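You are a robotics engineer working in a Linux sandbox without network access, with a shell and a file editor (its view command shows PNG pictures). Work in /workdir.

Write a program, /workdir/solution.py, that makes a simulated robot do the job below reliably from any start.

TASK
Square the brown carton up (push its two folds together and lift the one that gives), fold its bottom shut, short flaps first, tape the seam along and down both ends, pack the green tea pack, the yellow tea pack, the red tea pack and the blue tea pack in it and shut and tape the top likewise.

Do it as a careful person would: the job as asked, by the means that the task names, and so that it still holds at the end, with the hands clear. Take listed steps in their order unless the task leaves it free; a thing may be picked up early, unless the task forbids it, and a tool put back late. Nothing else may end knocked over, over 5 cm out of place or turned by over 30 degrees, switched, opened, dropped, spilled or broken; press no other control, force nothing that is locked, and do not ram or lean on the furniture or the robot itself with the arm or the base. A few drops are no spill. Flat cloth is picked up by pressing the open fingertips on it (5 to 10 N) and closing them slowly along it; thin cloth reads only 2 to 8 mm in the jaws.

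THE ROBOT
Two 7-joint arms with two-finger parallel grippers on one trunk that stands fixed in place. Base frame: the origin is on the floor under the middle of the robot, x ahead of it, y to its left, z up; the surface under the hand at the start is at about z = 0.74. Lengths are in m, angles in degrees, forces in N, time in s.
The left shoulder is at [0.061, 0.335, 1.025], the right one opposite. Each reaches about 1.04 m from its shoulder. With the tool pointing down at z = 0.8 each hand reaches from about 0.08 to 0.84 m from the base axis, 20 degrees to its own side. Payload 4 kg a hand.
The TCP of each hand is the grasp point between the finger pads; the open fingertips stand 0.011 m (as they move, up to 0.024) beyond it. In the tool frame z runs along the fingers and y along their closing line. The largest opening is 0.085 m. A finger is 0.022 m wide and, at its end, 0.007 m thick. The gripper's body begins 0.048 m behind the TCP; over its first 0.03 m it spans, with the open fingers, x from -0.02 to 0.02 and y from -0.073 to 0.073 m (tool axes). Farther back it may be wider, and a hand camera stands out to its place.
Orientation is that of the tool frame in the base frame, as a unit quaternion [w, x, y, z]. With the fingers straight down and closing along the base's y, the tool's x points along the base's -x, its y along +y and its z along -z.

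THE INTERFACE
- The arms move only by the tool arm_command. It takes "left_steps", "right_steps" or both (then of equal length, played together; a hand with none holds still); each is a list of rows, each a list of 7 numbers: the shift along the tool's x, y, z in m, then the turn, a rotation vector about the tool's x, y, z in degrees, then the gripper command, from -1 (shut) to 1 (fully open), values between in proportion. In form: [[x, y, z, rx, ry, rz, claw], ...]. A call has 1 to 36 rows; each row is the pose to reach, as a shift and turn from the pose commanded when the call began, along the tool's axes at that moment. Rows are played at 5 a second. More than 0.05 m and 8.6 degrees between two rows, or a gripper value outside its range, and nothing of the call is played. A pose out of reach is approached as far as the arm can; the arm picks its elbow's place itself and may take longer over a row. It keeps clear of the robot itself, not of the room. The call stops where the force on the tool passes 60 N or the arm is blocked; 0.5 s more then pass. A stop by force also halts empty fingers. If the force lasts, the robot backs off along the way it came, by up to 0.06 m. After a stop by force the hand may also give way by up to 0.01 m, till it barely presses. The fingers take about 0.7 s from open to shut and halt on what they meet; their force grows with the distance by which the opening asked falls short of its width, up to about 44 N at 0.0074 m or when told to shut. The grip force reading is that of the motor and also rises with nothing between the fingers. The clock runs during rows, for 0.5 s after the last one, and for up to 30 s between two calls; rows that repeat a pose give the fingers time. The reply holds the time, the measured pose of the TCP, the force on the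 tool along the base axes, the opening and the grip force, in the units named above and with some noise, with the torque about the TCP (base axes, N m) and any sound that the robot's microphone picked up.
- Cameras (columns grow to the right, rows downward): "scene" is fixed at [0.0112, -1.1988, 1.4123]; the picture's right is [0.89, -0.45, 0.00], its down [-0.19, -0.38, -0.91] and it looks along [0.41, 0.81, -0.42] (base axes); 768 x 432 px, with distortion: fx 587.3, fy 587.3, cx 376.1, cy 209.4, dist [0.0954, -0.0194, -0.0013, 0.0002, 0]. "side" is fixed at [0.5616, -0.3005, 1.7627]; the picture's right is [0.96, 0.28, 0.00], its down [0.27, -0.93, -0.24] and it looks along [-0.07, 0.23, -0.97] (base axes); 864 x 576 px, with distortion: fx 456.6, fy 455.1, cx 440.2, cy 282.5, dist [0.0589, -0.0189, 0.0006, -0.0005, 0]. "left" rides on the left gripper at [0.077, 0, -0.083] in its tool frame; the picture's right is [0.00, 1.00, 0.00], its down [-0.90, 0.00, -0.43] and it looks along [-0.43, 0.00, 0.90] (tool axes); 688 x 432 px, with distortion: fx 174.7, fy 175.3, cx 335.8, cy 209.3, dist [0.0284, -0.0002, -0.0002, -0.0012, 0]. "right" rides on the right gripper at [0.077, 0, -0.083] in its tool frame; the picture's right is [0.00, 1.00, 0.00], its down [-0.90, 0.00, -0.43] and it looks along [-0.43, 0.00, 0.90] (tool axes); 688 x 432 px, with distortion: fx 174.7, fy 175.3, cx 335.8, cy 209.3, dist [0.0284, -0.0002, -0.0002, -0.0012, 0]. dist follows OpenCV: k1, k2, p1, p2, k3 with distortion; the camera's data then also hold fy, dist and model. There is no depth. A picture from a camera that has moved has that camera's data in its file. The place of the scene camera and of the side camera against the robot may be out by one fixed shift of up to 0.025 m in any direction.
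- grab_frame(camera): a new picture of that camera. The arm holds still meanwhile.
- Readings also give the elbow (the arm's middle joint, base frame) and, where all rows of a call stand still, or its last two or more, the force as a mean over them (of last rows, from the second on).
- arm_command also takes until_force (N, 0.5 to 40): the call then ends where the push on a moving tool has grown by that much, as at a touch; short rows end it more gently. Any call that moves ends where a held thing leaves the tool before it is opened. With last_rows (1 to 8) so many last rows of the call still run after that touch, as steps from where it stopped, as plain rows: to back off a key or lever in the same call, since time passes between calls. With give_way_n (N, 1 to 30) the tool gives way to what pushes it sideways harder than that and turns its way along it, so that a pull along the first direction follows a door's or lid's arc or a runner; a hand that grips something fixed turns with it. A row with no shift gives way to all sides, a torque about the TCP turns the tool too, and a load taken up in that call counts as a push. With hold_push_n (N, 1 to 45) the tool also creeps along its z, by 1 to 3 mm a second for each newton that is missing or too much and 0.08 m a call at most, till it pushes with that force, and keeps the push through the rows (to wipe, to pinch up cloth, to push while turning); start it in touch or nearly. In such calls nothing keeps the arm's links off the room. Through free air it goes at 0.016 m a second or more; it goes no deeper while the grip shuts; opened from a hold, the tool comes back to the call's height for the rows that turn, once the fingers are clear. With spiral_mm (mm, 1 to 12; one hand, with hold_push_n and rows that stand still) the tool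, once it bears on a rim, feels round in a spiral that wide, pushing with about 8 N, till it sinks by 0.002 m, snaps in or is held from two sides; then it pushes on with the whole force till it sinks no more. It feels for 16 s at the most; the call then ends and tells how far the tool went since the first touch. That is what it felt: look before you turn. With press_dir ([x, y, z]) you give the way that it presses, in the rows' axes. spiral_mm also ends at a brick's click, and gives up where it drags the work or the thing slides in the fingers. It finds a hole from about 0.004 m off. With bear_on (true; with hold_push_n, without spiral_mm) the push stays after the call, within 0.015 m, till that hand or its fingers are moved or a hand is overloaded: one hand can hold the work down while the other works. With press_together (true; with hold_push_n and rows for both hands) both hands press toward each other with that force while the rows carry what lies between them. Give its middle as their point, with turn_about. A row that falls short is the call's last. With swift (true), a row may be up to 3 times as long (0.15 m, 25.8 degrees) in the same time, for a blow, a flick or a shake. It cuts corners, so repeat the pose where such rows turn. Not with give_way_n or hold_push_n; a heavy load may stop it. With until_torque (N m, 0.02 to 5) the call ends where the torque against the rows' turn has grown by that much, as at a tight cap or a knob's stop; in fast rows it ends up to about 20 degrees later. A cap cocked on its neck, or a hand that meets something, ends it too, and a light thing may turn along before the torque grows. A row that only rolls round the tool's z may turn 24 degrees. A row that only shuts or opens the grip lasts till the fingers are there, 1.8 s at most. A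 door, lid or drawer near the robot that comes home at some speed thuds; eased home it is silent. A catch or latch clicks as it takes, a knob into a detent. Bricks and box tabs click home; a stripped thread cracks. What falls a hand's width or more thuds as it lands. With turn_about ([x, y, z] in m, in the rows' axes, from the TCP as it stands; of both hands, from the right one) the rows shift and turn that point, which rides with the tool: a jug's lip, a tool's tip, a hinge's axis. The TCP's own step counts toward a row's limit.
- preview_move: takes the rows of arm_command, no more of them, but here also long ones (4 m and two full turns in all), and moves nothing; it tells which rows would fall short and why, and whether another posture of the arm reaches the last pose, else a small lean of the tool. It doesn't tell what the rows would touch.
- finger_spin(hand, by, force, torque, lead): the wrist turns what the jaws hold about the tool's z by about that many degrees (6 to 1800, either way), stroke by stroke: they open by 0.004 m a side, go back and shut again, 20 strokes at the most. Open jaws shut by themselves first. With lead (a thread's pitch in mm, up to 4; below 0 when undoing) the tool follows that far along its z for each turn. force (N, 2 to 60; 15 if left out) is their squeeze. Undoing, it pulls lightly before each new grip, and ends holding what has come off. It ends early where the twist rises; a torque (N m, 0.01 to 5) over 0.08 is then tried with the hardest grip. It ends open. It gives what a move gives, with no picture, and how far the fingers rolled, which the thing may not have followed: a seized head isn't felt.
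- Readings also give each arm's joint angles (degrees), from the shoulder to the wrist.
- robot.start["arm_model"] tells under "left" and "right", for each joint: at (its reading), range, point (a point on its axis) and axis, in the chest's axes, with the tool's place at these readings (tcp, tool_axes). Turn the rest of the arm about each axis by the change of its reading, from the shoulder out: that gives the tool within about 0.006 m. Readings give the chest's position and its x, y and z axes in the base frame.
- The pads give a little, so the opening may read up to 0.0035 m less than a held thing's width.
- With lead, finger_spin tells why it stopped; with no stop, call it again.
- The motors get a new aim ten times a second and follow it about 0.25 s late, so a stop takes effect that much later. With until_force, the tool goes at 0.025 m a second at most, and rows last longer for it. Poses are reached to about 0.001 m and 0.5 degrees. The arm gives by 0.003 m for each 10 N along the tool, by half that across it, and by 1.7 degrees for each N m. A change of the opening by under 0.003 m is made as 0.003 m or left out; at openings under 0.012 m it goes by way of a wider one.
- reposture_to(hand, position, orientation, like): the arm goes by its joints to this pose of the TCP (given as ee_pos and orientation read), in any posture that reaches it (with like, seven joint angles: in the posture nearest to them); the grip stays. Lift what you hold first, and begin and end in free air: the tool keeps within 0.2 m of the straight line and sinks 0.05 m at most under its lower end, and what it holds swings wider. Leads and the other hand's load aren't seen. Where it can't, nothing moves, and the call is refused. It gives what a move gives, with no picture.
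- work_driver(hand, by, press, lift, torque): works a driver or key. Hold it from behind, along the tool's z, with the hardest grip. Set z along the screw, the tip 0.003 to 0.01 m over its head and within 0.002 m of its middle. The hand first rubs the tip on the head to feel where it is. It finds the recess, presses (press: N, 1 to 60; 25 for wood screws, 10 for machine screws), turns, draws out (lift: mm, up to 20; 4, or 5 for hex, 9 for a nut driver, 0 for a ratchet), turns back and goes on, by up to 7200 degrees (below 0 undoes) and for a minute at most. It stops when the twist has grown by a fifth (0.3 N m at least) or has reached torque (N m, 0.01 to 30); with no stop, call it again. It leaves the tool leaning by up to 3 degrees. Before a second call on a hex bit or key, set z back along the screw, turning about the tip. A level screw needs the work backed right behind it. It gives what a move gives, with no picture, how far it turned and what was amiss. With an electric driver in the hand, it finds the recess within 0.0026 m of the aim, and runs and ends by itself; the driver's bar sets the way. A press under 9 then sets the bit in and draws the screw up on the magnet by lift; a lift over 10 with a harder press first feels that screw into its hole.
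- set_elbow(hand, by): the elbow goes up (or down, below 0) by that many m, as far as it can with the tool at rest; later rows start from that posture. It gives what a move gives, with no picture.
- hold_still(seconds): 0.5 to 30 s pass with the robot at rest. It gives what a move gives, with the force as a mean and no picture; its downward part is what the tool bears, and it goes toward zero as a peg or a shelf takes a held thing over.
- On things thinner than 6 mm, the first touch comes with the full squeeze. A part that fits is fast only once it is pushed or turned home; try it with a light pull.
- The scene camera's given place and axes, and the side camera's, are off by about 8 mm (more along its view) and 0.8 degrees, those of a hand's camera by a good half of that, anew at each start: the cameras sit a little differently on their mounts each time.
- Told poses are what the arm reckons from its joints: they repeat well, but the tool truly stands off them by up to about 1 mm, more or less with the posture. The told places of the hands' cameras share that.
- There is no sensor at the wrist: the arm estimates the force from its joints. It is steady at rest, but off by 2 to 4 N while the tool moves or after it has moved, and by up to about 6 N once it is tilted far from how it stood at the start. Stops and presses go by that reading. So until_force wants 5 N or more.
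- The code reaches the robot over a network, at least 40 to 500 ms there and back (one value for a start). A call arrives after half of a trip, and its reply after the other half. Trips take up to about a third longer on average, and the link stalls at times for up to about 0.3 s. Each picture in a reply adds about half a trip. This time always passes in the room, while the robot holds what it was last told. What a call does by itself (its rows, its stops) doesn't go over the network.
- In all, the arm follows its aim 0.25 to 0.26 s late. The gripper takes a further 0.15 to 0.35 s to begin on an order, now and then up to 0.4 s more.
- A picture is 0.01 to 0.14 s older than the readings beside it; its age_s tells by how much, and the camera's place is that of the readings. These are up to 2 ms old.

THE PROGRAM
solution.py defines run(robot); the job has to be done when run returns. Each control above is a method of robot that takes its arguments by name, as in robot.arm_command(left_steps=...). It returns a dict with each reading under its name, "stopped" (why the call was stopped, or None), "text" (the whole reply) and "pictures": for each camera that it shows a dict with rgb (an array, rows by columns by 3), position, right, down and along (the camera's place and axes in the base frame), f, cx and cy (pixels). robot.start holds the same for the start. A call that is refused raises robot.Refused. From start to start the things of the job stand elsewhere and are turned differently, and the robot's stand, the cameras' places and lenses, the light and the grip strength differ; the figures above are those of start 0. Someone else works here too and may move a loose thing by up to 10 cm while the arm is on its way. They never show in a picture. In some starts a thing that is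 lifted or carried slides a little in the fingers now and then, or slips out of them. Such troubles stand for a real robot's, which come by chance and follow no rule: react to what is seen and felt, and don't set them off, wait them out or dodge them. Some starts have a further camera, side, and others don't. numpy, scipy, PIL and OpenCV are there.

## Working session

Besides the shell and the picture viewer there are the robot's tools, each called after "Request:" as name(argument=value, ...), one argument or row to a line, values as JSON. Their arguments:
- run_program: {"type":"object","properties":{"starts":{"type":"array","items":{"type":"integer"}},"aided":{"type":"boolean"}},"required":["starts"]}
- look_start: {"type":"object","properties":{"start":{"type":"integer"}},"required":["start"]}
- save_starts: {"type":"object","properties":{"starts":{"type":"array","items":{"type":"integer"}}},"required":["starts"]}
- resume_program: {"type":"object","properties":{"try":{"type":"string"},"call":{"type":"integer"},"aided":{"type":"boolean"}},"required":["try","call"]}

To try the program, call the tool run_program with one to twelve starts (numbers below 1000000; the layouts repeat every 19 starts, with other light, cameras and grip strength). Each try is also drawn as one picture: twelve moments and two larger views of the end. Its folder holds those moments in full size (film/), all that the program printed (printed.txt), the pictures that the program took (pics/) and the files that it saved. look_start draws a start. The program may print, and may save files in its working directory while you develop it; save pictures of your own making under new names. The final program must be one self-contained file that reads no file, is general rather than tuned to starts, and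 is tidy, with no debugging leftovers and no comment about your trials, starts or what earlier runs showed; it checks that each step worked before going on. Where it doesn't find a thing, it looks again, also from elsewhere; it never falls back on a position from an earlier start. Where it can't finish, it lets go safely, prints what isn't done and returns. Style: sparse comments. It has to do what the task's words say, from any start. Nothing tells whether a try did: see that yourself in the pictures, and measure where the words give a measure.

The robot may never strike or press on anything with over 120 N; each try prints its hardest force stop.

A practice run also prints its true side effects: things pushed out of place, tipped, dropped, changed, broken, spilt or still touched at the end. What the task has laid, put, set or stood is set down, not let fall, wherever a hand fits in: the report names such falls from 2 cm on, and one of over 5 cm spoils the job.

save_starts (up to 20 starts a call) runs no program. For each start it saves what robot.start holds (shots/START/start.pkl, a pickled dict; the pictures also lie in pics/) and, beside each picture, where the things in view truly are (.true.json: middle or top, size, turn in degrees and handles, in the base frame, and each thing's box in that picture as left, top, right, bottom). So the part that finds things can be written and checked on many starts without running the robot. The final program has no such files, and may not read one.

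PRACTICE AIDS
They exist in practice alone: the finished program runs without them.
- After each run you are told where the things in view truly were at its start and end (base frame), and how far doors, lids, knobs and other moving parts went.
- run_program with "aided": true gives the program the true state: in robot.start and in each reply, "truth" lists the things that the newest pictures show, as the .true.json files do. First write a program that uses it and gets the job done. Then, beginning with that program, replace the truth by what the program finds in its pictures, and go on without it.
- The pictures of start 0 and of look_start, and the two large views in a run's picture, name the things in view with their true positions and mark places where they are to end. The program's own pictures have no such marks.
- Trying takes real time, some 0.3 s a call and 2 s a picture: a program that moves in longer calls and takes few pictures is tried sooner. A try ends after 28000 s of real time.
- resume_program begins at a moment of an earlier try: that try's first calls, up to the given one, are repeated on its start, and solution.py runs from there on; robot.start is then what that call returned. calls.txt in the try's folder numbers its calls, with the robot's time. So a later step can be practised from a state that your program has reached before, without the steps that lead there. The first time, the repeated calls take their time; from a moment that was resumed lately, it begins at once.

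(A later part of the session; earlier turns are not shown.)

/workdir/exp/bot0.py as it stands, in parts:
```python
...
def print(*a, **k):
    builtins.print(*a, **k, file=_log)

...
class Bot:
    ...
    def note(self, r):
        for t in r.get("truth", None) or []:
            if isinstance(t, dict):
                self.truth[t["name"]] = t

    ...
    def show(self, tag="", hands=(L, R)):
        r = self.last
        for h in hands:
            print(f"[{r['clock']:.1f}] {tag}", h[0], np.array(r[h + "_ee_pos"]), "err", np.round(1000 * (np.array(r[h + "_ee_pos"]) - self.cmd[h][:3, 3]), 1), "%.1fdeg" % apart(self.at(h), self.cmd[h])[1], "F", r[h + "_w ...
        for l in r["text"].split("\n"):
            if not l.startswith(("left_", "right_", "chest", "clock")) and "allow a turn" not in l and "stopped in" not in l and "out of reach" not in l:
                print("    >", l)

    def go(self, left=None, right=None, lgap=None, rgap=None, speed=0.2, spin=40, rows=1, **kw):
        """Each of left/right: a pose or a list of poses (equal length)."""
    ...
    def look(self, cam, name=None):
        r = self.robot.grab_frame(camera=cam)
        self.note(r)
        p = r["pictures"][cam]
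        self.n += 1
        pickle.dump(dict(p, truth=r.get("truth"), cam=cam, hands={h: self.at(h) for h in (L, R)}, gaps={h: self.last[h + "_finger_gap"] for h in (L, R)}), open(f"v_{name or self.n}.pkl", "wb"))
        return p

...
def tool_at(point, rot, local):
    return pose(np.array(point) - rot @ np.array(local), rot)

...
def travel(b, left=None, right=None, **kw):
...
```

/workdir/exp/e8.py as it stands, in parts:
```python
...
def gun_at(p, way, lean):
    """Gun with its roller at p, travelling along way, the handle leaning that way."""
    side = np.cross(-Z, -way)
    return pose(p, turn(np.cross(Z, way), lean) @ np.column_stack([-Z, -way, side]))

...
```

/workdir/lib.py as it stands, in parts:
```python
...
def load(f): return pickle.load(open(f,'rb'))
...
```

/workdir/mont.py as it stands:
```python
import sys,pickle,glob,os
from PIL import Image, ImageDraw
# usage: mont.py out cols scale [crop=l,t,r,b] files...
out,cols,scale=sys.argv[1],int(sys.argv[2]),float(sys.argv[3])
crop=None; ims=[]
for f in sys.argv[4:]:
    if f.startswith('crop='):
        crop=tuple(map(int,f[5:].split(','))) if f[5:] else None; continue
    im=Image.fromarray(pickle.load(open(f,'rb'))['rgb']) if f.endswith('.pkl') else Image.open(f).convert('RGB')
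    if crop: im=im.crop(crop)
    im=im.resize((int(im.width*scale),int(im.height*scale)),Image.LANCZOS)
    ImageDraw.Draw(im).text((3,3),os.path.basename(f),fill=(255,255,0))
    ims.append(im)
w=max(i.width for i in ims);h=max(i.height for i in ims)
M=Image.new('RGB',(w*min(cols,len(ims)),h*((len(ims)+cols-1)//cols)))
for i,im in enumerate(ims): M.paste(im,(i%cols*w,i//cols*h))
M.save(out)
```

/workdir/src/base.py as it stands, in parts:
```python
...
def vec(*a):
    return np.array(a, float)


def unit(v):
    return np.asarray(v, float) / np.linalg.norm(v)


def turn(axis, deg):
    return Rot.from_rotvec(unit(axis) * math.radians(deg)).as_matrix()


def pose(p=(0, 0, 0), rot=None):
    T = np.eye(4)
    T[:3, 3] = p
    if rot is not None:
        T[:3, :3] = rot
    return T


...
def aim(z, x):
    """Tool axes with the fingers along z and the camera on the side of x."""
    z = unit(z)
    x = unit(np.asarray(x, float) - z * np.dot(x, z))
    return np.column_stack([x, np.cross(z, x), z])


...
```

Request:
run_program(
  starts=[0],
  aided=true,
)

```text
start 0: the program crashed; ended at 0 s after 0 calls; force stops 0; side effects: none; picture: runs/013_start0/film.png
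truly, at the start (base frame, m): brown carton middle [0.527, -0.166, 0.742], turned -83.0 degrees; tea pack middle [0.366, -0.013, 0.78], turned 149.0 degrees; brown carton inside top [0.483, -0.171, 0.813], turned -83.0 degrees; tea pack middle [0.356, 0.114, 0.78], turned -166.0 degrees; tea pack middle [0.501, 0.018, 0.78], turned -63.0 degrees; tea pack middle [0.626, 0.01, 0.78], turned -125.0 degrees; brown carton left bottom flap middle [0.442, -0.145, 0.748], turned to 0.0 degrees (shut 90.0, open 0.0); brown carton front bottom flap middle [0.441, -0.176, 0.742], turned to 0.0 degrees (shut 90.0, open 0.0); brown carton back bottom flap middle [0.458, -0.315, 0.751], turned to 0.0 degrees (shut 90.0, open 0.0); brown carton left wall middle [0.524, -0.136, 0.748], turned to 2.0 degrees (shut 90.0, open 0.0); brown carton right bottom flap middle [0.465, -0.344, 0.744], turned to -0.0 degrees (shut 90.0, open 0.0); brown carton back wall middle [0.544, -0.305, 0.751], turned to 178.0 degrees (shut 90.0, open 0.0); brown carton right wall middle [0.547, -0.335, 0.744], turned to 2.0 degrees (shut 90.0, open 0.0); brown carton left top flap middle [0.605, -0.126, 0.748], turned to 0.0 degrees (shut 90.0, open 0.0); brown carton front top flap middle [0.613, -0.155, 0.742], turned to 0.0 degrees (shut 90.0, open 0.0); brown carton back top flap middle [0.629, -0.294, 0.751], turned to 0.0 degrees (shut 90.0, open 0.0)
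truly, at the end (base frame, m): brown carton middle [0.527, -0.166, 0.742], turned -83.0 degrees; tea pack middle [0.366, -0.013, 0.78], turned 149.0 degrees; brown carton inside top [0.483, -0.171, 0.813], turned -83.0 degrees; tea pack middle [0.356, 0.114, 0.78], turned -166.0 degrees; tea pack middle [0.501, 0.018, 0.78], turned -63.0 degrees; tea pack middle [0.626, 0.01, 0.78], turned -125.0 degrees; brown carton left bottom flap middle [0.442, -0.145, 0.748], turned to 0.0 degrees (shut 90.0, open 0.0); brown carton front bottom flap middle [0.441, -0.176, 0.742], turned to 0.0 degrees (shut 90.0, open 0.0); brown carton back bottom flap middle [0.458, -0.315, 0.751], turned to 0.0 degrees (shut 90.0, open 0.0); brown carton left wall middle [0.524, -0.136, 0.748], turned to 2.0 degrees (shut 90.0, open 0.0); brown carton right bottom flap middle [0.465, -0.344, 0.744], turned to -0.0 degrees (shut 90.0, open 0.0); brown carton back wall middle [0.544, -0.305, 0.751], turned to 178.0 degrees (shut 90.0, open 0.0); brown carton right wall middle [0.547, -0.335, 0.744], turned to 2.0 degrees (shut 90.0, open 0.0); brown carton left top flap middle [0.605, -0.126, 0.748], turned to 0.0 degrees (shut 90.0, open 0.0); brown carton front top flap middle [0.613, -0.155, 0.742], turned to 0.0 degrees (shut 90.0, open 0.0); brown carton back top flap middle [0.629, -0.294, 0.751], turned to 0.0 degrees (shut 90.0, open 0.0)
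truly, parts that move: brown carton left bottom flap turns from 90 (shut) to 0 (open) degrees: 0 at the start, 0 to 0 on the way, 0 at the end; brown carton front bottom flap turns from 90 (shut) to 0 (open) degrees: 0 at the start, 0 to 0 on the way, 0 at the end; brown carton back bottom flap turns from 90 (shut) to 0 (open) degrees: 0 at the start, 0 to 0 on the way, 0 at the end; brown carton left wall turns from 90 (shut) to 0 (open) degrees: 2 at the start, 2 to 2 on the way, 2 at the end; brown carton right bottom flap turns from 90 (shut) to 0 (open) degrees: -0 at the start, -0 to -0 on the way, -0 at the end; brown carton back wall turns from 90 (shut) to 0 (open) degrees: 178 at the start, 178 to 178 on the way, 178 at the end; brown carton right wall turns from 90 (shut) to 0 (open) degrees: 2 at the start, 2 to 2 on the way, 2 at the end; brown carton left top flap turns from 90 (shut) to 0 (open) degrees: 0 at the start, 0 to 0 on the way, 0 at the end
Traceback (most recent call last):
  File "solution.py", line 490, in run
    G = gun_frame(b)
  File "solution.py", line 477, in gun_frame
    t = b.truth["tape gun"]
        ~~~~~~~^^^^^^^^^^^^
KeyError: 'tape gun'
```

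```bash
cd /workdir && ./lg 400; python3 mont.py tmp/a.png 2 0.9 last/v_[abc]_right.pkl last/v_[bc]_scene.pkl last/v_c_left.pkl
```

```text
/workdir/runs/013_start0Traceback (most recent call last):
  File "/workdir/mont.py", line 9, in <module>
    im=Image.fromarray(pickle.load(open(f,'rb'))['rgb']) if f.endswith('.pkl') else Image.open(f).convert('RGB')
                                   ~~~~^^^^^^^^
FileNotFoundError: [Errno 2] No such file or directory: 'last/v_[abc]_right.pkl'
```

View /workdir/tmp/a.png

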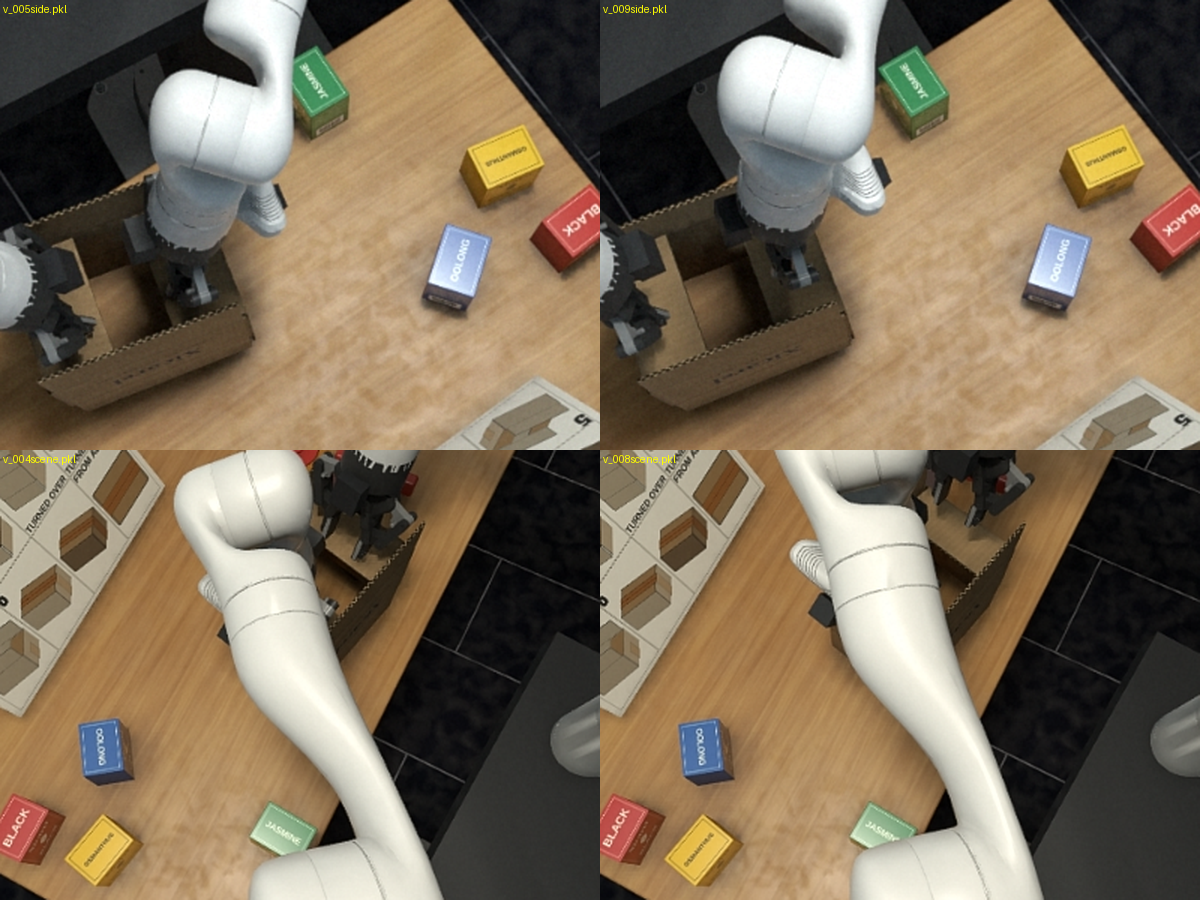

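```bash
cd /workdir && grep -l "tape gun" shots/*/pics/*.true.json | tr '\n' ' '; ./py - <<'E'
from lib import *
for f in glob.glob('runs/*/v_*.pkl'):
    d=load(f)
    for t in d['truth'] or []:
        if 'tape' in t['name']: print(f,t); break
E
```

```text
shots/12/pics/000_left.true.json shots/12/pics/000_right.true.json shots/12/pics/000_scene.true.json shots/12/pics/000_side.true.json runs/011_start18/v_001scene.pkl {'name': 'red tape gun', 'centre': [0.602, -0.511, 0.769], 'size': [0.307, 0.125, 0.058], 'yaw': 7.0, 'tilt': 0, 'foot_top_z': [0.74, 0.798], 'handles': [[0.511, -0.54, 0.769]]}
runs/011_start18/v_000side.pkl {'name': 'red tape gun', 'centre': [0.602, -0.511, 0.769], 'size': [0.307, 0.125, 0.058], 'yaw': 7.0, 'tilt': 0, 'foot_top_z': [0.74, 0.798], 'handles': [[0.511, -0.54, 0.769]]}
runs/009_start18/v_001side.pkl {'name': 'red tape gun', 'centre': [0.602, -0.517, 0.769], 'size': [0.307, 0.125, 0.058], 'yaw': 10.0, 'tilt': 0, 'foot_top_z': [0.74, 0.798], 'handles': [[0.513, -0.551, 0.769]]}
runs/009_start18/v_007side.pkl {'name': 'red tape gun', 'centre': [0.602, -0.517, 0.769], 'size': [0.307, 0.125, 0.058], 'yaw': 10.0, 'tilt': 0, 'foot_top_z': [0.74, 0.798], 'handles': [[0.513, -0.551, 0.769]]}
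runs/009_start18/v_006scene.pkl {'name': 'red tape gun', 'centre': [0.602, -0.517, 0.769], 'size': [0.307, 0.125, 0.058], 'yaw': 10.0, 'tilt': 0, 'foot_top_z': [0.74, 0.798], 'handles': [[0.513, -0.551, 0.769]]}
runs/009_start18/v_008scene.pkl {'name': 'red tape gun', 'centre': [0.602, -0.517, 0.769], 'size': [0.307, 0.125, 0.058], 'yaw': 10.0, 'tilt': 0, 'foot_top_z': [0.74, 0.798], 'handles': [[0.513, -0.551, 0.769]]}
runs/009_start18/v_004scene.pkl {'name': 'red tape gun', 'centre': [0.602, -0.517, 0.769], 'size': [0.307, 0.125, 0.058], 'yaw': 10.0, 'tilt': 0, 'foot_top_z': [0.74, 0.798], 'handles': [[0.513, -0.551, 0.769]]}
runs/009_start18/v_003side.pkl {'name': 'red tape gun', 'centre': [0.602, -0.517, 0.769], 'size': [0.307, 0.125, 0.058], 'yaw': 10.0, 'tilt': 0, 'foot_top_z': [0.74, 0.798], 'handles': [[0.513, -0.551, 0.769]]}
runs/009_start18/v_002scene.pkl {'name': 'red tape gun', 'centre': [0.602, -0.517, 0.769], 'size': [0.307, 0.125, 0.058], 'yaw': 10.0, 'tilt': 0, 'foot_top_z': [0.74, 0.798], 'handles': [[0.513, -0.551, 0.769]]}
runs/009_start18/v_000side.pkl {'name': 'red tape gun', 'centre': [0.602, -0.511, 0.769], 'size': [0.307, 0.125, 0.058], 'yaw': 7.0, 'tilt': 0, 'foot_top_z': [0.74, 0.798], 'handles': [[0.511, -0.54, 0.769]]}
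runs/009_start18/v_005side.pkl {'name': 'red tape gun', 'centre': [0.602, -0.517, 0.769], 'size': [0.307, 0.125, 0.058], 'yaw': 10.0, 'tilt': 0, 'foot_top_z': [0.74, 0.798], 'handles': [[0.513, -0.551, 0.769]]}
runs/010_start18/v_000side.pkl {'name': 'red tape gun', 'centre': [0.602, -0.511, 0.769], 'size': [0.307, 0.125, 0.058], 'yaw': 7.0, 'tilt': 0, 'foot_top_z': [0.74, 0.798], 'handles': [[0.511, -0.54, 0.769]]}
runs/003_start12/v_top2.pkl {'name': 'red tape gun', 'centre': [0.618, -0.518, 0.769], 'size': [0.307, 0.125, 0.058], 'yaw': 7.0, 'tilt': 0, 'foot_top_z': [0.74, 0.798], 'handles': [[0.528, -0.547, 0.769]]}
runs/003_start12/v_top3.pkl {'name': 'red tape gun', 'centre': [0.618, -0.518, 0.769], 'size': [0.307, 0.125, 0.058], 'yaw': 7.0, 'tilt': 0, 'foot_top_z': [0.74, 0.798], 'handles': [[0.528, -0.547, 0.769]]}
runs/003_start12/v_side4.pkl {'name': 'red tape gun', 'centre': [0.618, -0.518, 0.769], 'size': [0.307, 0.125, 0.058], 'yaw': 7.0, 'tilt': 0, 'foot_top_z': [0.74, 0.798], 'handles': [[0.528, -0.547, 0.769]]}
runs/003_start12/v_side0.pkl {'name': 'red tape gun', 'centre': [0.618, -0.518, 0.769], 'size': [0.307, 0.125, 0.058], 'yaw': 7.0, 'tilt': 0, 'foot_top_z': [0.74, 0.798], 'handles': [[0.528, -0.547, 0.769]]}
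runs/003_start12/v_top1.pkl {'name': 'red tape gun', 'centre': [0.618, -0.518, 0.769], 'size': [0.307, 0.125, 0.058], 'yaw': 7.0, 'tilt': 0, 'foot_top_z': [0.74, 0.798], 'handles': [[0.528, -0.547, 0.769]]}
runs/003_start12/v_side3.pkl {'name': 'red tape gun', 'centre': [0.618, -0.518, 0.769], 'size': [0.307, 0.125, 0.058], 'yaw': 7.0, 'tilt': 0, 'foot_top_z': [0.74, 0.798], 'handles': [[0.528, -0.547, 0.769]]}
runs/003_start12/v_side1.pkl {'name': 'red tape gun', 'centre': [0.618, -0.518, 0.769], 'size': [0.307, 0.125, 0.058], 'yaw': 7.0, 'tilt': 0, 'foot_top_z': [0.74, 0.798], 'handles': [[0.528, -0.547, 0.769]]}
runs/003_start12/v_top0.pkl {'name': 'red tape gun', 'centre': [0.618, -0.518, 0.769], 'size': [0.307, 0.125, 0.058], 'yaw': 7.0, 'tilt': 0, 'foot_top_z': [0.74, 0.798], 'handles': [[0.528, -0.547, 0.769]]}
runs/003_start12/v_side2.pkl {'name': 'red tape gun', 'centre': [0.618, -0.518, 0.769], 'size': [0.307, 0.125, 0.058], 'yaw': 7.0, 'tilt': 0, 'foot_top_z': [0.74, 0.798], 'handles': [[0.528, -0.547, 0.769]]}
runs/008_start18/v_001scene.pkl {'name': 'red tape gun', 'centre': [0.602, -0.511, 0.769], 'size': [0.307, 0.125, 0.058], 'yaw': 7.0, 'tilt': 0, 'foot_top_z': [0.74, 0.798], 'handles': [[0.511, -0.54, 0.769]]}
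runs/008_start18/v_000side.pkl {'name': 'red tape gun', 'centre': [0.602, -0.511, 0.769], 'size': [0.307, 0.125, 0.058], 'yaw': 7.0, 'tilt': 0, 'foot_top_z': [0.74, 0.798], 'handles': [[0.511, -0.54, 0.769]]}
runs/004_start0/v_004side.pkl {'name': 'red tape gun', 'centre': [0.49, -0.56, 0.769], 'size': [0.307, 0.125, 0.058], 'yaw': 1.0, 'tilt': 0, 'foot_top_z': [0.74, 0.798], 'handles': [[0.397, -0.58, 0.769]]}
runs/004_start0/v_001left.pkl {'name': 'red tape gun', 'centre': [0.49, -0.56, 0.769], 'size': [0.307, 0.125, 0.058], 'yaw': 1.0, 'tilt': 0, 'foot_top_z': [0.74, 0.798], 'handles': [[0.397, -0.58, 0.769]]}
runs/004_start0/v_003side.pkl {'name': 'red tape gun', 'centre': [0.49, -0.56, 0.769], 'size': [0.307, 0.125, 0.058], 'yaw': 1.0, 'tilt': 0, 'foot_top_z': [0.74, 0.798], 'handles': [[0.397, -0.58, 0.769]]}
runs/004_start0/v_000side.pkl {'name': 'red tape gun', 'centre': [0.49, -0.56, 0.769], 'size': [0.307, 0.125, 0.058], 'yaw': 1.0, 'tilt': 0, 'foot_top_z': [0.74, 0.798], 'handles': [[0.397, -0.58, 0.769]]}
runs/004_start0/v_002right.pkl {'name': 'red tape gun', 'centre': [0.49, -0.56, 0.769], 'size': [0.307, 0.125, 0.058], 'yaw': 1.0, 'tilt': 0, 'foot_top_z': [0.74, 0.798], 'handles': [[0.397, -0.58, 0.769]]}
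runs/004_start0/v_005side.pkl {'name': 'red tape gun', 'centre': [0.49, -0.56, 0.769], 'size': [0.307, 0.125, 0.058], 'yaw': 1.0, 'tilt': 0, 'foot_top_z': [0.74, 0.798], 'handles': [[0.397, -0.58, 0.769]]}
runs/012_start18/v_001scene.pkl {'name': 'red tape gun', 'centre': [0.602, -0.511, 0.769], 'size': [0.307, 0.125, 0.058], 'yaw': 7.0, 'tilt': 0, 'foot_top_z': [0.74, 0.798], 'handles': [[0.511, -0.54, 0.769]]}
runs/012_start18/v_000side.pkl {'name': 'red tape gun', 'centre': [0.602, -0.511, 0.769], 'size': [0.307, 0.125, 0.058], 'yaw': 7.0, 'tilt': 0, 'foot_top_z': [0.74, 0.798], 'handles': [[0.511, -0.54, 0.769]]}
runs/002_start12/v_top2.pkl {'name': 'red tape gun', 'centre': [0.618, -0.518, 0.769], 'size': [0.307, 0.125, 0.058], 'yaw': 7.0, 'tilt': 0, 'foot_top_z': [0.74, 0.798], 'handles': [[0.528, -0.547, 0.769]]}
runs/002_start12/v_top3.pkl {'name': 'red tape gun', 'centre': [0.618, -0.518, 0.769], 'size': [0.307, 0.125, 0.058], 'yaw': 7.0, 'tilt': 0, 'foot_top_z': [0.74, 0.798], 'handles': [[0.528, -0.547, 0.769]]}
runs/002_start12/v_side0.pkl {'name': 'red tape gun', 'centre': [0.618, -0.518, 0.769], 'size': [0.307, 0.125, 0.058], 'yaw': 7.0, 'tilt': 0, 'foot_top_z': [0.74, 0.798], 'handles': [[0.528, -0.547, 0.769]]}
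runs/002_start12/v_top1.pkl {'name': 'red tape gun', 'centre': [0.618, -0.518, 0.769], 'size': [0.307, 0.125, 0.058], 'yaw': 7.0, 'tilt': 0, 'foot_top_z': [0.74, 0.798], 'handles': [[0.528, -0.547, 0.769]]}
runs/002_start12/v_side3.pkl {'name': 'red tape gun', 'centre': [0.618, -0.518, 0.769], 'size': [0.307, 0.125, 0.058], 'yaw': 7.0, 'tilt': 0, 'foot_top_z': [0.74, 0.798], 'handles': [[0.528, -0.547, 0.769]]}
runs/002_start12/v_side1.pkl {'name': 'red tape gun', 'centre': [0.618, -0.518, 0.769], 'size': [0.307, 0.125, 0.058], 'yaw': 7.0, 'tilt': 0, 'foot_top_z': [0.74, 0.798], 'handles': [[0.528, -0.547, 0.769]]}
runs/002_start12/v_top0.pkl {'name': 'red tape gun', 'centre': [0.618, -0.518, 0.769], 'size': [0.307, 0.125, 0.058], 'yaw': 7.0, 'tilt': 0, 'foot_top_z': [0.74, 0.798], 'handles': [[0.528, -0.547, 0.769]]}
runs/002_start12/v_side2.pkl {'name': 'red tape gun', 'centre': [0.618, -0.518, 0.769], 'size': [0.307, 0.125, 0.058], 'yaw': 7.0, 'tilt': 0, 'foot_top_z': [0.74, 0.798], 'handles': [[0.528, -0.547, 0.769]]}
runs/005_start0/v_013side.pkl {'name': 'red tape gun', 'centre': [0.49, -0.56, 0.769], 'size': [0.307, 0.125, 0.058], 'yaw': 1.0, 'tilt': 0, 'foot_top_z': [0.74, 0.798], 'handles': [[0.397, -0.58, 0.769]]}
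runs/005_start0/v_001left.pkl {'name': 'red tape gun', 'centre': [0.49, -0.56, 0.769], 'size': [0.307, 0.125, 0.058], 'yaw': 1.0, 'tilt': 0, 'foot_top_z': [0.74, 0.798], 'handles': [[0.397, -0.58, 0.769]]}
runs/005_start0/v_012side.pkl {'name': 'red tape gun', 'centre': [0.49, -0.56, 0.769], 'size': [0.307, 0.125, 0.058], 'yaw': 1.0, 'tilt': 0, 'foot_top_z': [0.74, 0.798], 'handles': [[0.397, -0.58, 0.769]]}
runs/005_start0/v_014scene.pkl {'name': 'red tape gun', 'centre': [0.49, -0.56, 0.769], 'size': [0.307, 0.125, 0.058], 'yaw': 1.0, 'tilt': 0, 'foot_top_z': [0.74, 0.798], 'handles': [[0.397, -0.58, 0.769]]}
runs/005_start0/v_000side.pkl {'name': 'red tape gun', 'centre': [0.49, -0.56, 0.769], 'size': [0.307, 0.125, 0.058], 'yaw': 1.0, 'tilt': 0, 'foot_top_z': [0.74, 0.798], 'handles': [[0.397, -0.58, 0.769]]}
runs/005_start0/v_002right.pkl {'name': 'red tape gun', 'centre': [0.49, -0.56, 0.769], 'size': [0.307, 0.125, 0.058], 'yaw': 1.0, 'tilt': 0, 'foot_top_z': [0.74, 0.798], 'handles': [[0.397, -0.58, 0.769]]}
```

```bash
cd /workdir && sed -i 's/self.truth\[t\["name"\]\] = t/self.truth["tape gun" if t["name"].endswith("tape gun") else t["name"]] = t/' exp/bot0.py && sed -i 's/    G = gun_frame(b)/    state(b); G = gun_frame(b)/' exp/e8.py && ./mk exp/e8.py
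```

```text
(no output)
```

Request:
run_program(
  starts=[0],
  aided=true,
)

```text
start 0: the program crashed; ended at 0 s after 1 calls; force stops 0; side effects: none; picture: runs/014_start0/film.png
truly, at the start (base frame, m): brown carton middle [0.527, -0.166, 0.742], turned -83.0 degrees; tea pack middle [0.366, -0.013, 0.78], turned 149.0 degrees; brown carton inside top [0.483, -0.171, 0.813], turned -83.0 degrees; tea pack middle [0.356, 0.114, 0.78], turned -166.0 degrees; tea pack middle [0.501, 0.018, 0.78], turned -63.0 degrees; tea pack middle [0.626, 0.01, 0.78], turned -125.0 degrees; brown carton left bottom flap middle [0.442, -0.145, 0.748], turned to 0.0 degrees (shut 90.0, open 0.0); brown carton front bottom flap middle [0.441, -0.176, 0.742], turned to 0.0 degrees (shut 90.0, open 0.0); brown carton back bottom flap middle [0.458, -0.315, 0.751], turned to 0.0 degrees (shut 90.0, open 0.0); brown carton left wall middle [0.524, -0.136, 0.748], turned to 2.0 degrees (shut 90.0, open 0.0); brown carton right bottom flap middle [0.465, -0.344, 0.744], turned to -0.0 degrees (shut 90.0, open 0.0); brown carton back wall middle [0.544, -0.305, 0.751], turned to 178.0 degrees (shut 90.0, open 0.0); brown carton right wall middle [0.547, -0.335, 0.744], turned to 2.0 degrees (shut 90.0, open 0.0); brown carton left top flap middle [0.605, -0.126, 0.748], turned to 0.0 degrees (shut 90.0, open 0.0); brown carton front top flap middle [0.613, -0.155, 0.742], turned to 0.0 degrees (shut 90.0, open 0.0); brown carton back top flap middle [0.629, -0.294, 0.751], turned to 0.0 degrees (shut 90.0, open 0.0)
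truly, at the end (base frame, m): brown carton middle [0.527, -0.166, 0.742], turned -83.0 degrees; tea pack middle [0.366, -0.013, 0.78], turned 149.0 degrees; brown carton inside top [0.483, -0.171, 0.813], turned -83.0 degrees; tea pack middle [0.356, 0.114, 0.78], turned -166.0 degrees; tea pack middle [0.501, 0.018, 0.78], turned -63.0 degrees; tea pack middle [0.626, 0.01, 0.78], turned -125.0 degrees; brown carton left bottom flap middle [0.442, -0.145, 0.748], turned to 0.0 degrees (shut 90.0, open 0.0); brown carton front bottom flap middle [0.441, -0.176, 0.742], turned to 0.0 degrees (shut 90.0, open 0.0); brown carton back bottom flap middle [0.458, -0.315, 0.751], turned to 0.0 degrees (shut 90.0, open 0.0); brown carton left wall middle [0.524, -0.136, 0.748], turned to 2.0 degrees (shut 90.0, open 0.0); brown carton right bottom flap middle [0.465, -0.344, 0.744], turned to -0.0 degrees (shut 90.0, open 0.0); brown carton back wall middle [0.544, -0.305, 0.751], turned to 178.0 degrees (shut 90.0, open 0.0); brown carton right wall middle [0.547, -0.335, 0.744], turned to 2.0 degrees (shut 90.0, open 0.0); brown carton left top flap middle [0.605, -0.126, 0.748], turned to 0.0 degrees (shut 90.0, open 0.0); brown carton front top flap middle [0.613, -0.155, 0.742], turned to 0.0 degrees (shut 90.0, open 0.0); brown carton back top flap middle [0.629, -0.294, 0.751], turned to 0.0 degrees (shut 90.0, open 0.0)
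truly, parts that move: brown carton left bottom flap turns from 90 (shut) to 0 (open) degrees: 0 at the start, 0 to 0 on the way, 0 at the end; brown carton front bottom flap turns from 90 (shut) to 0 (open) degrees: 0 at the start, 0 to 0 on the way, 0 at the end; brown carton back bottom flap turns from 90 (shut) to 0 (open) degrees: 0 at the start, 0 to 0 on the way, 0 at the end; brown carton left wall turns from 90 (shut) to 0 (open) degrees: 2 at the start, 2 to 2 on the way, 2 at the end; brown carton right bottom flap turns from 90 (shut) to 0 (open) degrees: -0 at the start, -0 to -0 on the way, -0 at the end; brown carton back wall turns from 90 (shut) to 0 (open) degrees: 178 at the start, 178 to 178 on the way, 178 at the end; brown carton right wall turns from 90 (shut) to 0 (open) degrees: 2 at the start, 2 to 2 on the way, 2 at the end; brown carton left top flap turns from 90 (shut) to 0 (open) degrees: 0 at the start, 0 to 0 on the way, 0 at the end
Traceback (most recent call last):
  File "solution.py", line 490, in run
    state(b); G = gun_frame(b)
                  ~~~~~~~~~^^^
  File "solution.py", line 477, in gun_frame
    t = b.truth["tape gun"]
        ~~~~~~~^^^^^^^^^^^^
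KeyError: 'tape gun'
```

```bash
cd /workdir && ./lg 300; python3 mont.py tmp/a.png 2 0.9 last/v_[abc]_right.pkl last/v_[bc]_scene.pkl last/v_c_left.pkl
```

```text
/workdir/runs/014_start0
  STATE  0 rw=2 lw=2 bw=178 @[0.527, -0.166, 0.742] yaw -83.0 tilt 0Traceback (most recent call last):
  File "/workdir/mont.py", line 9, in <module>
    im=Image.fromarray(pickle.load(open(f,'rb'))['rgb']) if f.endswith('.pkl') else Image.open(f).convert('RGB')
                                   ~~~~^^^^^^^^
FileNotFoundError: [Errno 2] No such file or directory: 'last/v_[abc]_right.pkl'
```

```bash
cd /workdir && sed -i 's/    state(b); G = gun_frame(b)/    travel(b, right=view_pose(vec(0.45, -0.55, 1.1), vec(0.45, -0.55, 0.7), -X)); state(b, "", ("right",)); G = gun_frame(b); print(b.truth["tape gun"])/' exp/e8.py && ./mk exp/e8.py
```

```text
(no output)
```

Request:
run_program(
  starts=[0],
  aided=true,
)

```text
start 0: the program ran to its end; ended at 36 s after 19 calls; force stops 0; side effects: tape gun is still touched; tea pack red is still touched; picture: runs/015_start0/film.png
truly, at the start (base frame, m): brown carton middle [0.527, -0.166, 0.742], turned -83.0 degrees; tea pack middle [0.366, -0.013, 0.78], turned 149.0 degrees; brown carton inside top [0.483, -0.171, 0.813], turned -83.0 degrees; tea pack middle [0.356, 0.114, 0.78], turned -166.0 degrees; tea pack middle [0.501, 0.018, 0.78], turned -63.0 degrees; tea pack middle [0.626, 0.01, 0.78], turned -125.0 degrees; brown carton left bottom flap middle [0.442, -0.145, 0.748], turned to 0.0 degrees (shut 90.0, open 0.0); brown carton front bottom flap middle [0.441, -0.176, 0.742], turned to 0.0 degrees (shut 90.0, open 0.0); brown carton back bottom flap middle [0.458, -0.315, 0.751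], turned to 0.0 degrees (shut 90.0, open 0.0); brown carton left wall middle [0.524, -0.136, 0.748], turned to 2.0 degrees (shut 90.0, open 0.0); brown carton right bottom flap middle [0.465, -0.344, 0.744], turned to -0.0 degrees (shut 90.0, open 0.0); brown carton back wall middle [0.544, -0.305, 0.751], turned to 178.0 degrees (shut 90.0, open 0.0); brown carton right wall middle [0.547, -0.335, 0.744], turned to 2.0 degrees (shut 90.0, open 0.0); brown carton left top flap middle [0.605, -0.126, 0.748], turned to 0.0 degrees (shut 90.0, open 0.0); brown carton front top flap middle [0.613, -0.155, 0.742], turned to 0.0 degrees (shut 90.0, open 0.0); brown carton back top flap middle [0.629, -0.294, 0.751], turned to 0.0 degrees (shut 90.0, open 0.0)
truly, at the end (base frame, m): tea pack middle [0.366, -0.013, 0.78], turned 149.0 degrees; brown carton inside top [0.483, -0.171, 0.813], turned -83.0 degrees; tea pack middle [0.356, 0.114, 0.78], turned -166.0 degrees; tea pack middle [0.502, 0.006, 0.786], turned -59.0 degrees; tea pack middle [0.626, 0.01, 0.78], turned -125.0 degrees; red tape gun middle [0.628, -0.301, 1.005], turned -63.0 degrees; brown carton left wall middle [0.524, -0.136, 0.748], turned to 2.0 degrees (shut 90.0, open 0.0); brown carton left bottom flap middle [0.442, -0.145, 0.748], turned to 0.0 degrees (shut 90.0, open 0.0); brown carton left top flap middle [0.605, -0.126, 0.748], turned to 0.0 degrees (shut 90.0, open 0.0); brown carton front bottom flap middle [0.441, -0.176, 0.742], turned to 0.0 degrees (shut 90.0, open 0.0); brown carton front top flap middle [0.613, -0.155, 0.742], turned to 0.0 degrees (shut 90.0, open 0.0); brown carton back wall middle [0.544, -0.305, 0.751], turned to 178.0 degrees (shut 90.0, open 0.0); brown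 carton back bottom flap middle [0.458, -0.315, 0.751], turned to 0.0 degrees (shut 90.0, open 0.0); brown carton back top flap middle [0.629, -0.294, 0.751], turned to 0.0 degrees (shut 90.0, open 0.0); brown carton right wall middle [0.547, -0.335, 0.744], turned to 2.0 degrees (shut 90.0, open 0.0); brown carton right bottom flap middle [0.465, -0.344, 0.744], turned to -0.0 degrees (shut 90.0, open 0.0)
truly, parts that move: brown carton left bottom flap turns from 90 (shut) to 0 (open) degrees: 0 at the start, 0 to 0 on the way, 0 at the end; brown carton front bottom flap turns from 90 (shut) to 0 (open) degrees: 0 at the start, 0 to 0 on the way, 0 at the end; brown carton back bottom flap turns from 90 (shut) to 0 (open) degrees: 0 at the start, 0 to 0 on the way, 0 at the end; brown carton left wall turns from 90 (shut) to 0 (open) degrees: 2 at the start, 2 to 2 on the way, 2 at the end; brown carton right bottom flap turns from 90 (shut) to 0 (open) degrees: -0 at the start, -0 to -0 on the way, -0 at the end; brown carton back wall turns from 90 (shut) to 0 (open) degrees: 178 at the start, 178 to 178 on the way, 178 at the end; brown carton right wall turns from 90 (shut) to 0 (open) degrees: 2 at the start, 2 to 2 on the way, 2 at the end; brown carton left top flap turns from 90 (shut) to 0 (open) degrees: 0 at the start, 0 to 0 on the way, 0 at the end
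```

```bash
cd /workdir && ./lg 300; python3 mont.py tmp/a.png 2 0.9 last/v_[abc]_right.pkl last/v_[bc]_scene.pkl last/v_c_left.pkl
```

```text
/workdir/runs/015_start0
  plan right [-78.  10. -38. 115. -17.  39.  53.] miss 0.0000
  STATE  0 rw=2 lw=2 bw=178 @[0.527, -0.166, 0.742] yaw -83.0 tilt 0
{'name': 'red tape gun', 'centre': [0.49, -0.56, 0.769], 'size': [0.307, 0.125, 0.058], 'yaw': 1.0, 'tilt': 0, 'foot_top_z': [0.74, 0.798], 'handles': [[0.397, -0.58, 0.769]]}
  prepare right direct margin -1
  reposture right 7 [-117.   73. -112.  130.   78.   53.  -21.]
[13.0] repost r [ 0.3824 -0.5796  0.9687] err [0.6 0.3 0.2] 0.3deg F [3.4, 2.8, -2.7] T [-0.1, -0.01, -0.54] gap 0.0851 0.0 q [-118.   72. -111.  130.   76.   50.  -20.]
[17.6] at r [ 0.4318 -0.5786  0.7682] err [ 0.5  0.4 -0.8] 0.3deg F [2.5, 1.7, 0.7] T [0.09, 0.36, -0.26] gap 0.0603 0.2 q [-106.   97.  -84.  133.  123.   51.  -35.]
[20.1] shut r [ 0.4314 -0.5794  0.7688] err [ 0.1 -0.4 -0.2] 0.2deg F [2.7, 0.9, -1.2] T [0.06, 0.47, -0.3] gap 0.0218 43.9 q [-106.   97.  -84.  133.  123.   51.  -35.]
[24.0] lifted r [ 0.4315 -0.5788  0.8185] err [ 0.2  0.2 -0.5] 0.5deg F [2.8, 3.2, -7.7] T [-0.27, 0.36, -0.67] gap 0.0218 43.5 q [-105.   90.  -90.  134.  114.   51.  -36.]
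  GUN  [{'name': 'red tape gun', 'centre': [0.49, -0.561, 0.818], 'size': [0.307, 0.125, 0.058], 'yaw': 1.0, 'tilt': 0, 'foot_top_z': [0.789, 0.848], 'handles': [[0.397, -0.58, 0.819]]}]
[31.1] up r [ 0.6112 -0.3     1.0638] err [ 0.2  0.  -0.2] 0.2deg F [-1.4, 1.3, -1.7] T [-0.21, -0.07, -0.2] gap 0.0218 43.3 q [ -45.   60.  -79.   59.   16.   86. -104.]
  GUN  [{'name': 'red tape gun', 'centre': [0.628, -0.301, 1.005], 'size': [0.307, 0.125, 0.058], 'yaw': -68.0, 'tilt': 90, 'foot_top_z': [0.851, 1.159], 'handles': [[0.611, -0.3, 1.099]]}]
  plan left [-21. 102. -73. 100. -55.   7. 161.] miss 0.0002
```

View /workdir/tmp/a.png

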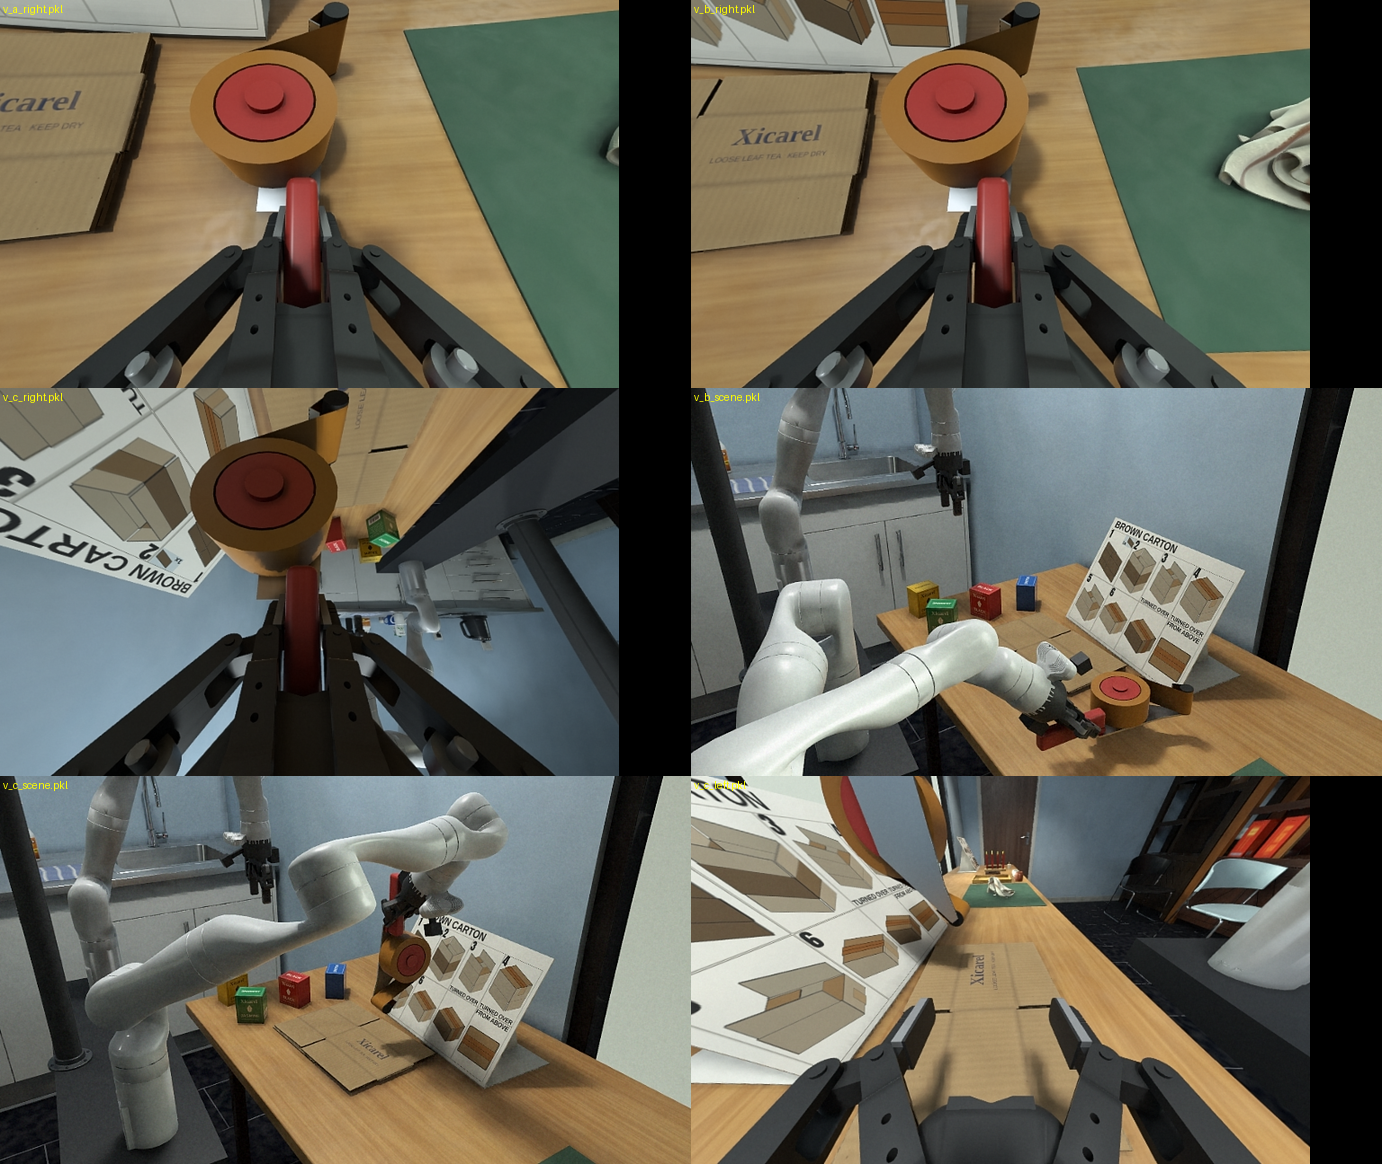

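```bash
cd /workdir && cat last/calls.txt | tail -8
```

```text
12 24.2 s grab_frame
13 24.5 s grab_frame
14 29.5 s arm_command
15 31.1 s hold_still
16 31.3 s grab_frame
17 31.6 s grab_frame
18 35.4 s arm_command
19 35.6 s grab_frame
```

```bash
cd /workdir && sed -n '1,/^def run/p' exp/e8.py | sed '$d' >> exp/bot0.py && cat > exp/e9.py <<'E'

def run(robot):
    b = Bot(robot)
    grip = pose((-0.2, 0.031, 0.0), turn(Y, -45) @ aim(-Z, X))
    way = unit(vec(-1, 0, 0))
    p0 = vec(0.55, -0.3, 0.7495 + 0.011)
    lp = lambda z: tool_at((0.5, -0.17, z), turn(X, -30) @ aim(-Z, -Y), (-0.011, 0, 0.011))
    travel(b, left=lp(0.85), lgap=0.085); b.go(left=[lp(0.76)]); b.go(left=lp(0.744), speed=0.03); b.show("", (L,))
    def at(s, dz, lean, tag=None, **kw):
        b.go(right=gun_at(p0 + s * way + dz * Z, way, lean) @ grip, **dict(dict(speed=0.05, spin=20), **kw))
        b.show(f"{s} {dz} {lean}", (R,))
        if tag:
            b.look("left", tag)
    at(0, 0.1, 20); at(0, 0.01, 20, "a")
    for dz in (0.004, 0.002, 0, -0.002, -0.004):
        at(0, dz, 20)
    for s in (0.01, 0.03, 0.06):
        at(s, -0.004, 20)
    at(0.09, -0.004, 20, "b"); print([t["name"] for t in b.last["truth"]])
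    at(0.1, 0.02, 20, "c")
    at(0.11, 0.02, 0); at(0.11, 0.02, -20); at(0.11, 0.02, -40, "d"); at(0.11, 0.02, -55, "e"); at(0.12, 0.02, -55); at(0.12, 0.04, -55, "f")
    b.look("side", "g"); print([t["name"] for t in b.last["truth"]])
E
./mk exp/e9.py
```

```text
(no output)
```

Request:
resume_program(
  try="015_start0",
  call=17,
  aided=true,
)

```text
start 0: the program ran to its end; ended at 66 s after 28 calls; force stops 1, the hardest at 60 N; side effects: none; picture: runs/016_start0/film.png
truly, at the start (base frame, m): brown carton middle [0.527, -0.166, 0.742], turned -83.0 degrees; tea pack middle [0.366, -0.013, 0.78], turned 149.0 degrees; brown carton inside top [0.483, -0.171, 0.813], turned -83.0 degrees; tea pack middle [0.356, 0.114, 0.78], turned -166.0 degrees; tea pack middle [0.501, 0.018, 0.78], turned -63.0 degrees; tea pack middle [0.626, 0.01, 0.78], turned -125.0 degrees; brown carton left bottom flap middle [0.442, -0.145, 0.748], turned to 0.0 degrees (shut 90.0, open 0.0); brown carton front bottom flap middle [0.441, -0.176, 0.742], turned to 0.0 degrees (shut 90.0, open 0.0); brown carton back bottom flap middle [0.458, -0.315, 0.751], turned to 0.0 degrees (shut 90.0, open 0.0); brown carton left wall middle [0.524, -0.136, 0.748], turned to 2.0 degrees (shut 90.0, open 0.0); brown carton right bottom flap middle [0.465, -0.344, 0.744], turned to -0.0 degrees (shut 90.0, open 0.0); brown carton back wall middle [0.544, -0.305, 0.751], turned to 178.0 degrees (shut 90.0, open 0.0); brown carton right wall middle [0.547, -0.335, 0.744], turned to 2.0 degrees (shut 90.0, open 0.0); brown carton left top flap middle [0.605, -0.126, 0.748], turned to 0.0 degrees (shut 90.0, open 0.0); brown carton front top flap middle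 [0.613, -0.155, 0.742], turned to 0.0 degrees (shut 90.0, open 0.0); brown carton back top flap middle [0.629, -0.294, 0.751], turned to 0.0 degrees (shut 90.0, open 0.0)
truly, at the end (base frame, m): tea pack middle [0.366, -0.013, 0.78], turned 149.0 degrees; brown carton inside top [0.484, -0.171, 0.813], turned -83.0 degrees; tea pack middle [0.356, 0.114, 0.78], turned -166.0 degrees; tea pack middle [0.501, 0.018, 0.78], turned -63.0 degrees; tea pack middle [0.626, 0.01, 0.78], turned -125.0 degrees; brown carton left wall middle [0.525, -0.136, 0.748], turned to 2.0 degrees (shut 90.0, open 0.0); brown carton front bottom flap middle [0.442, -0.176, 0.742], turned to 0.0 degrees (shut 90.0, open 0.0); brown carton left bottom flap middle [0.443, -0.145, 0.748], turned to 0.4 degrees (shut 90.0, open 0.0); brown carton front top flap middle [0.614, -0.156, 0.742], turned to 0.1 degrees (shut 90.0, open 0.0); brown carton left top flap middle [0.606, -0.126, 0.748], turned to 0.0 degrees (shut 90.0, open 0.0); brown carton back wall middle [0.544, -0.305, 0.751], turned to 178.0 degrees (shut 90.0, open 0.0); brown carton back bottom flap middle [0.459, -0.315, 0.75], turned to 0.5 degrees (shut 90.0, open 0.0); brown carton back top flap middle [0.63, -0.295, 0.75], turned to 0.5 degrees (shut 90.0, open 0.0); brown carton right top flap middle [0.63, -0.325, 0.744], turned to -0.0 degrees (shut 90.0, open 0.0); brown carton right wall middle [0.548, -0.335, 0.744], turned to 2.0 degrees (shut 90.0, open 0.0); brown carton right bottom flap middle [0.466, -0.344, 0.744], turned to -0.1 degrees (shut 90.0, open 0.0)
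truly, parts that move: brown carton left bottom flap turns from 90 (shut) to 0 (open) degrees: 0 at the start, 0 to 0.4 on the way, 0.4 at the end; brown carton front bottom flap turns from 90 (shut) to 0 (open) degrees: 0 at the start, 0 to 0 on the way, 0 at the end; brown carton back bottom flap turns from 90 (shut) to 0 (open) degrees: 0 at the start, 0 to 0.5 on the way, 0.5 at the end; brown carton left wall turns from 90 (shut) to 0 (open) degrees: 2 at the start, 2 to 2 on the way, 2 at the end; brown carton right bottom flap turns from 90 (shut) to 0 (open) degrees: -0 at the start, -0.1 to -0 on the way, -0.1 at the end; brown carton back wall turns from 90 (shut) to 0 (open) degrees: 178 at the start, 178 to 178 on the way, 178 at the end; brown carton right wall turns from 90 (shut) to 0 (open) degrees: 2 at the start, 2 to 2 on the way, 2 at the end; brown carton left top flap turns from 90 (shut) to 0 (open) degrees: 0 at the start, 0 to 0 on the way, 0 at the end
```

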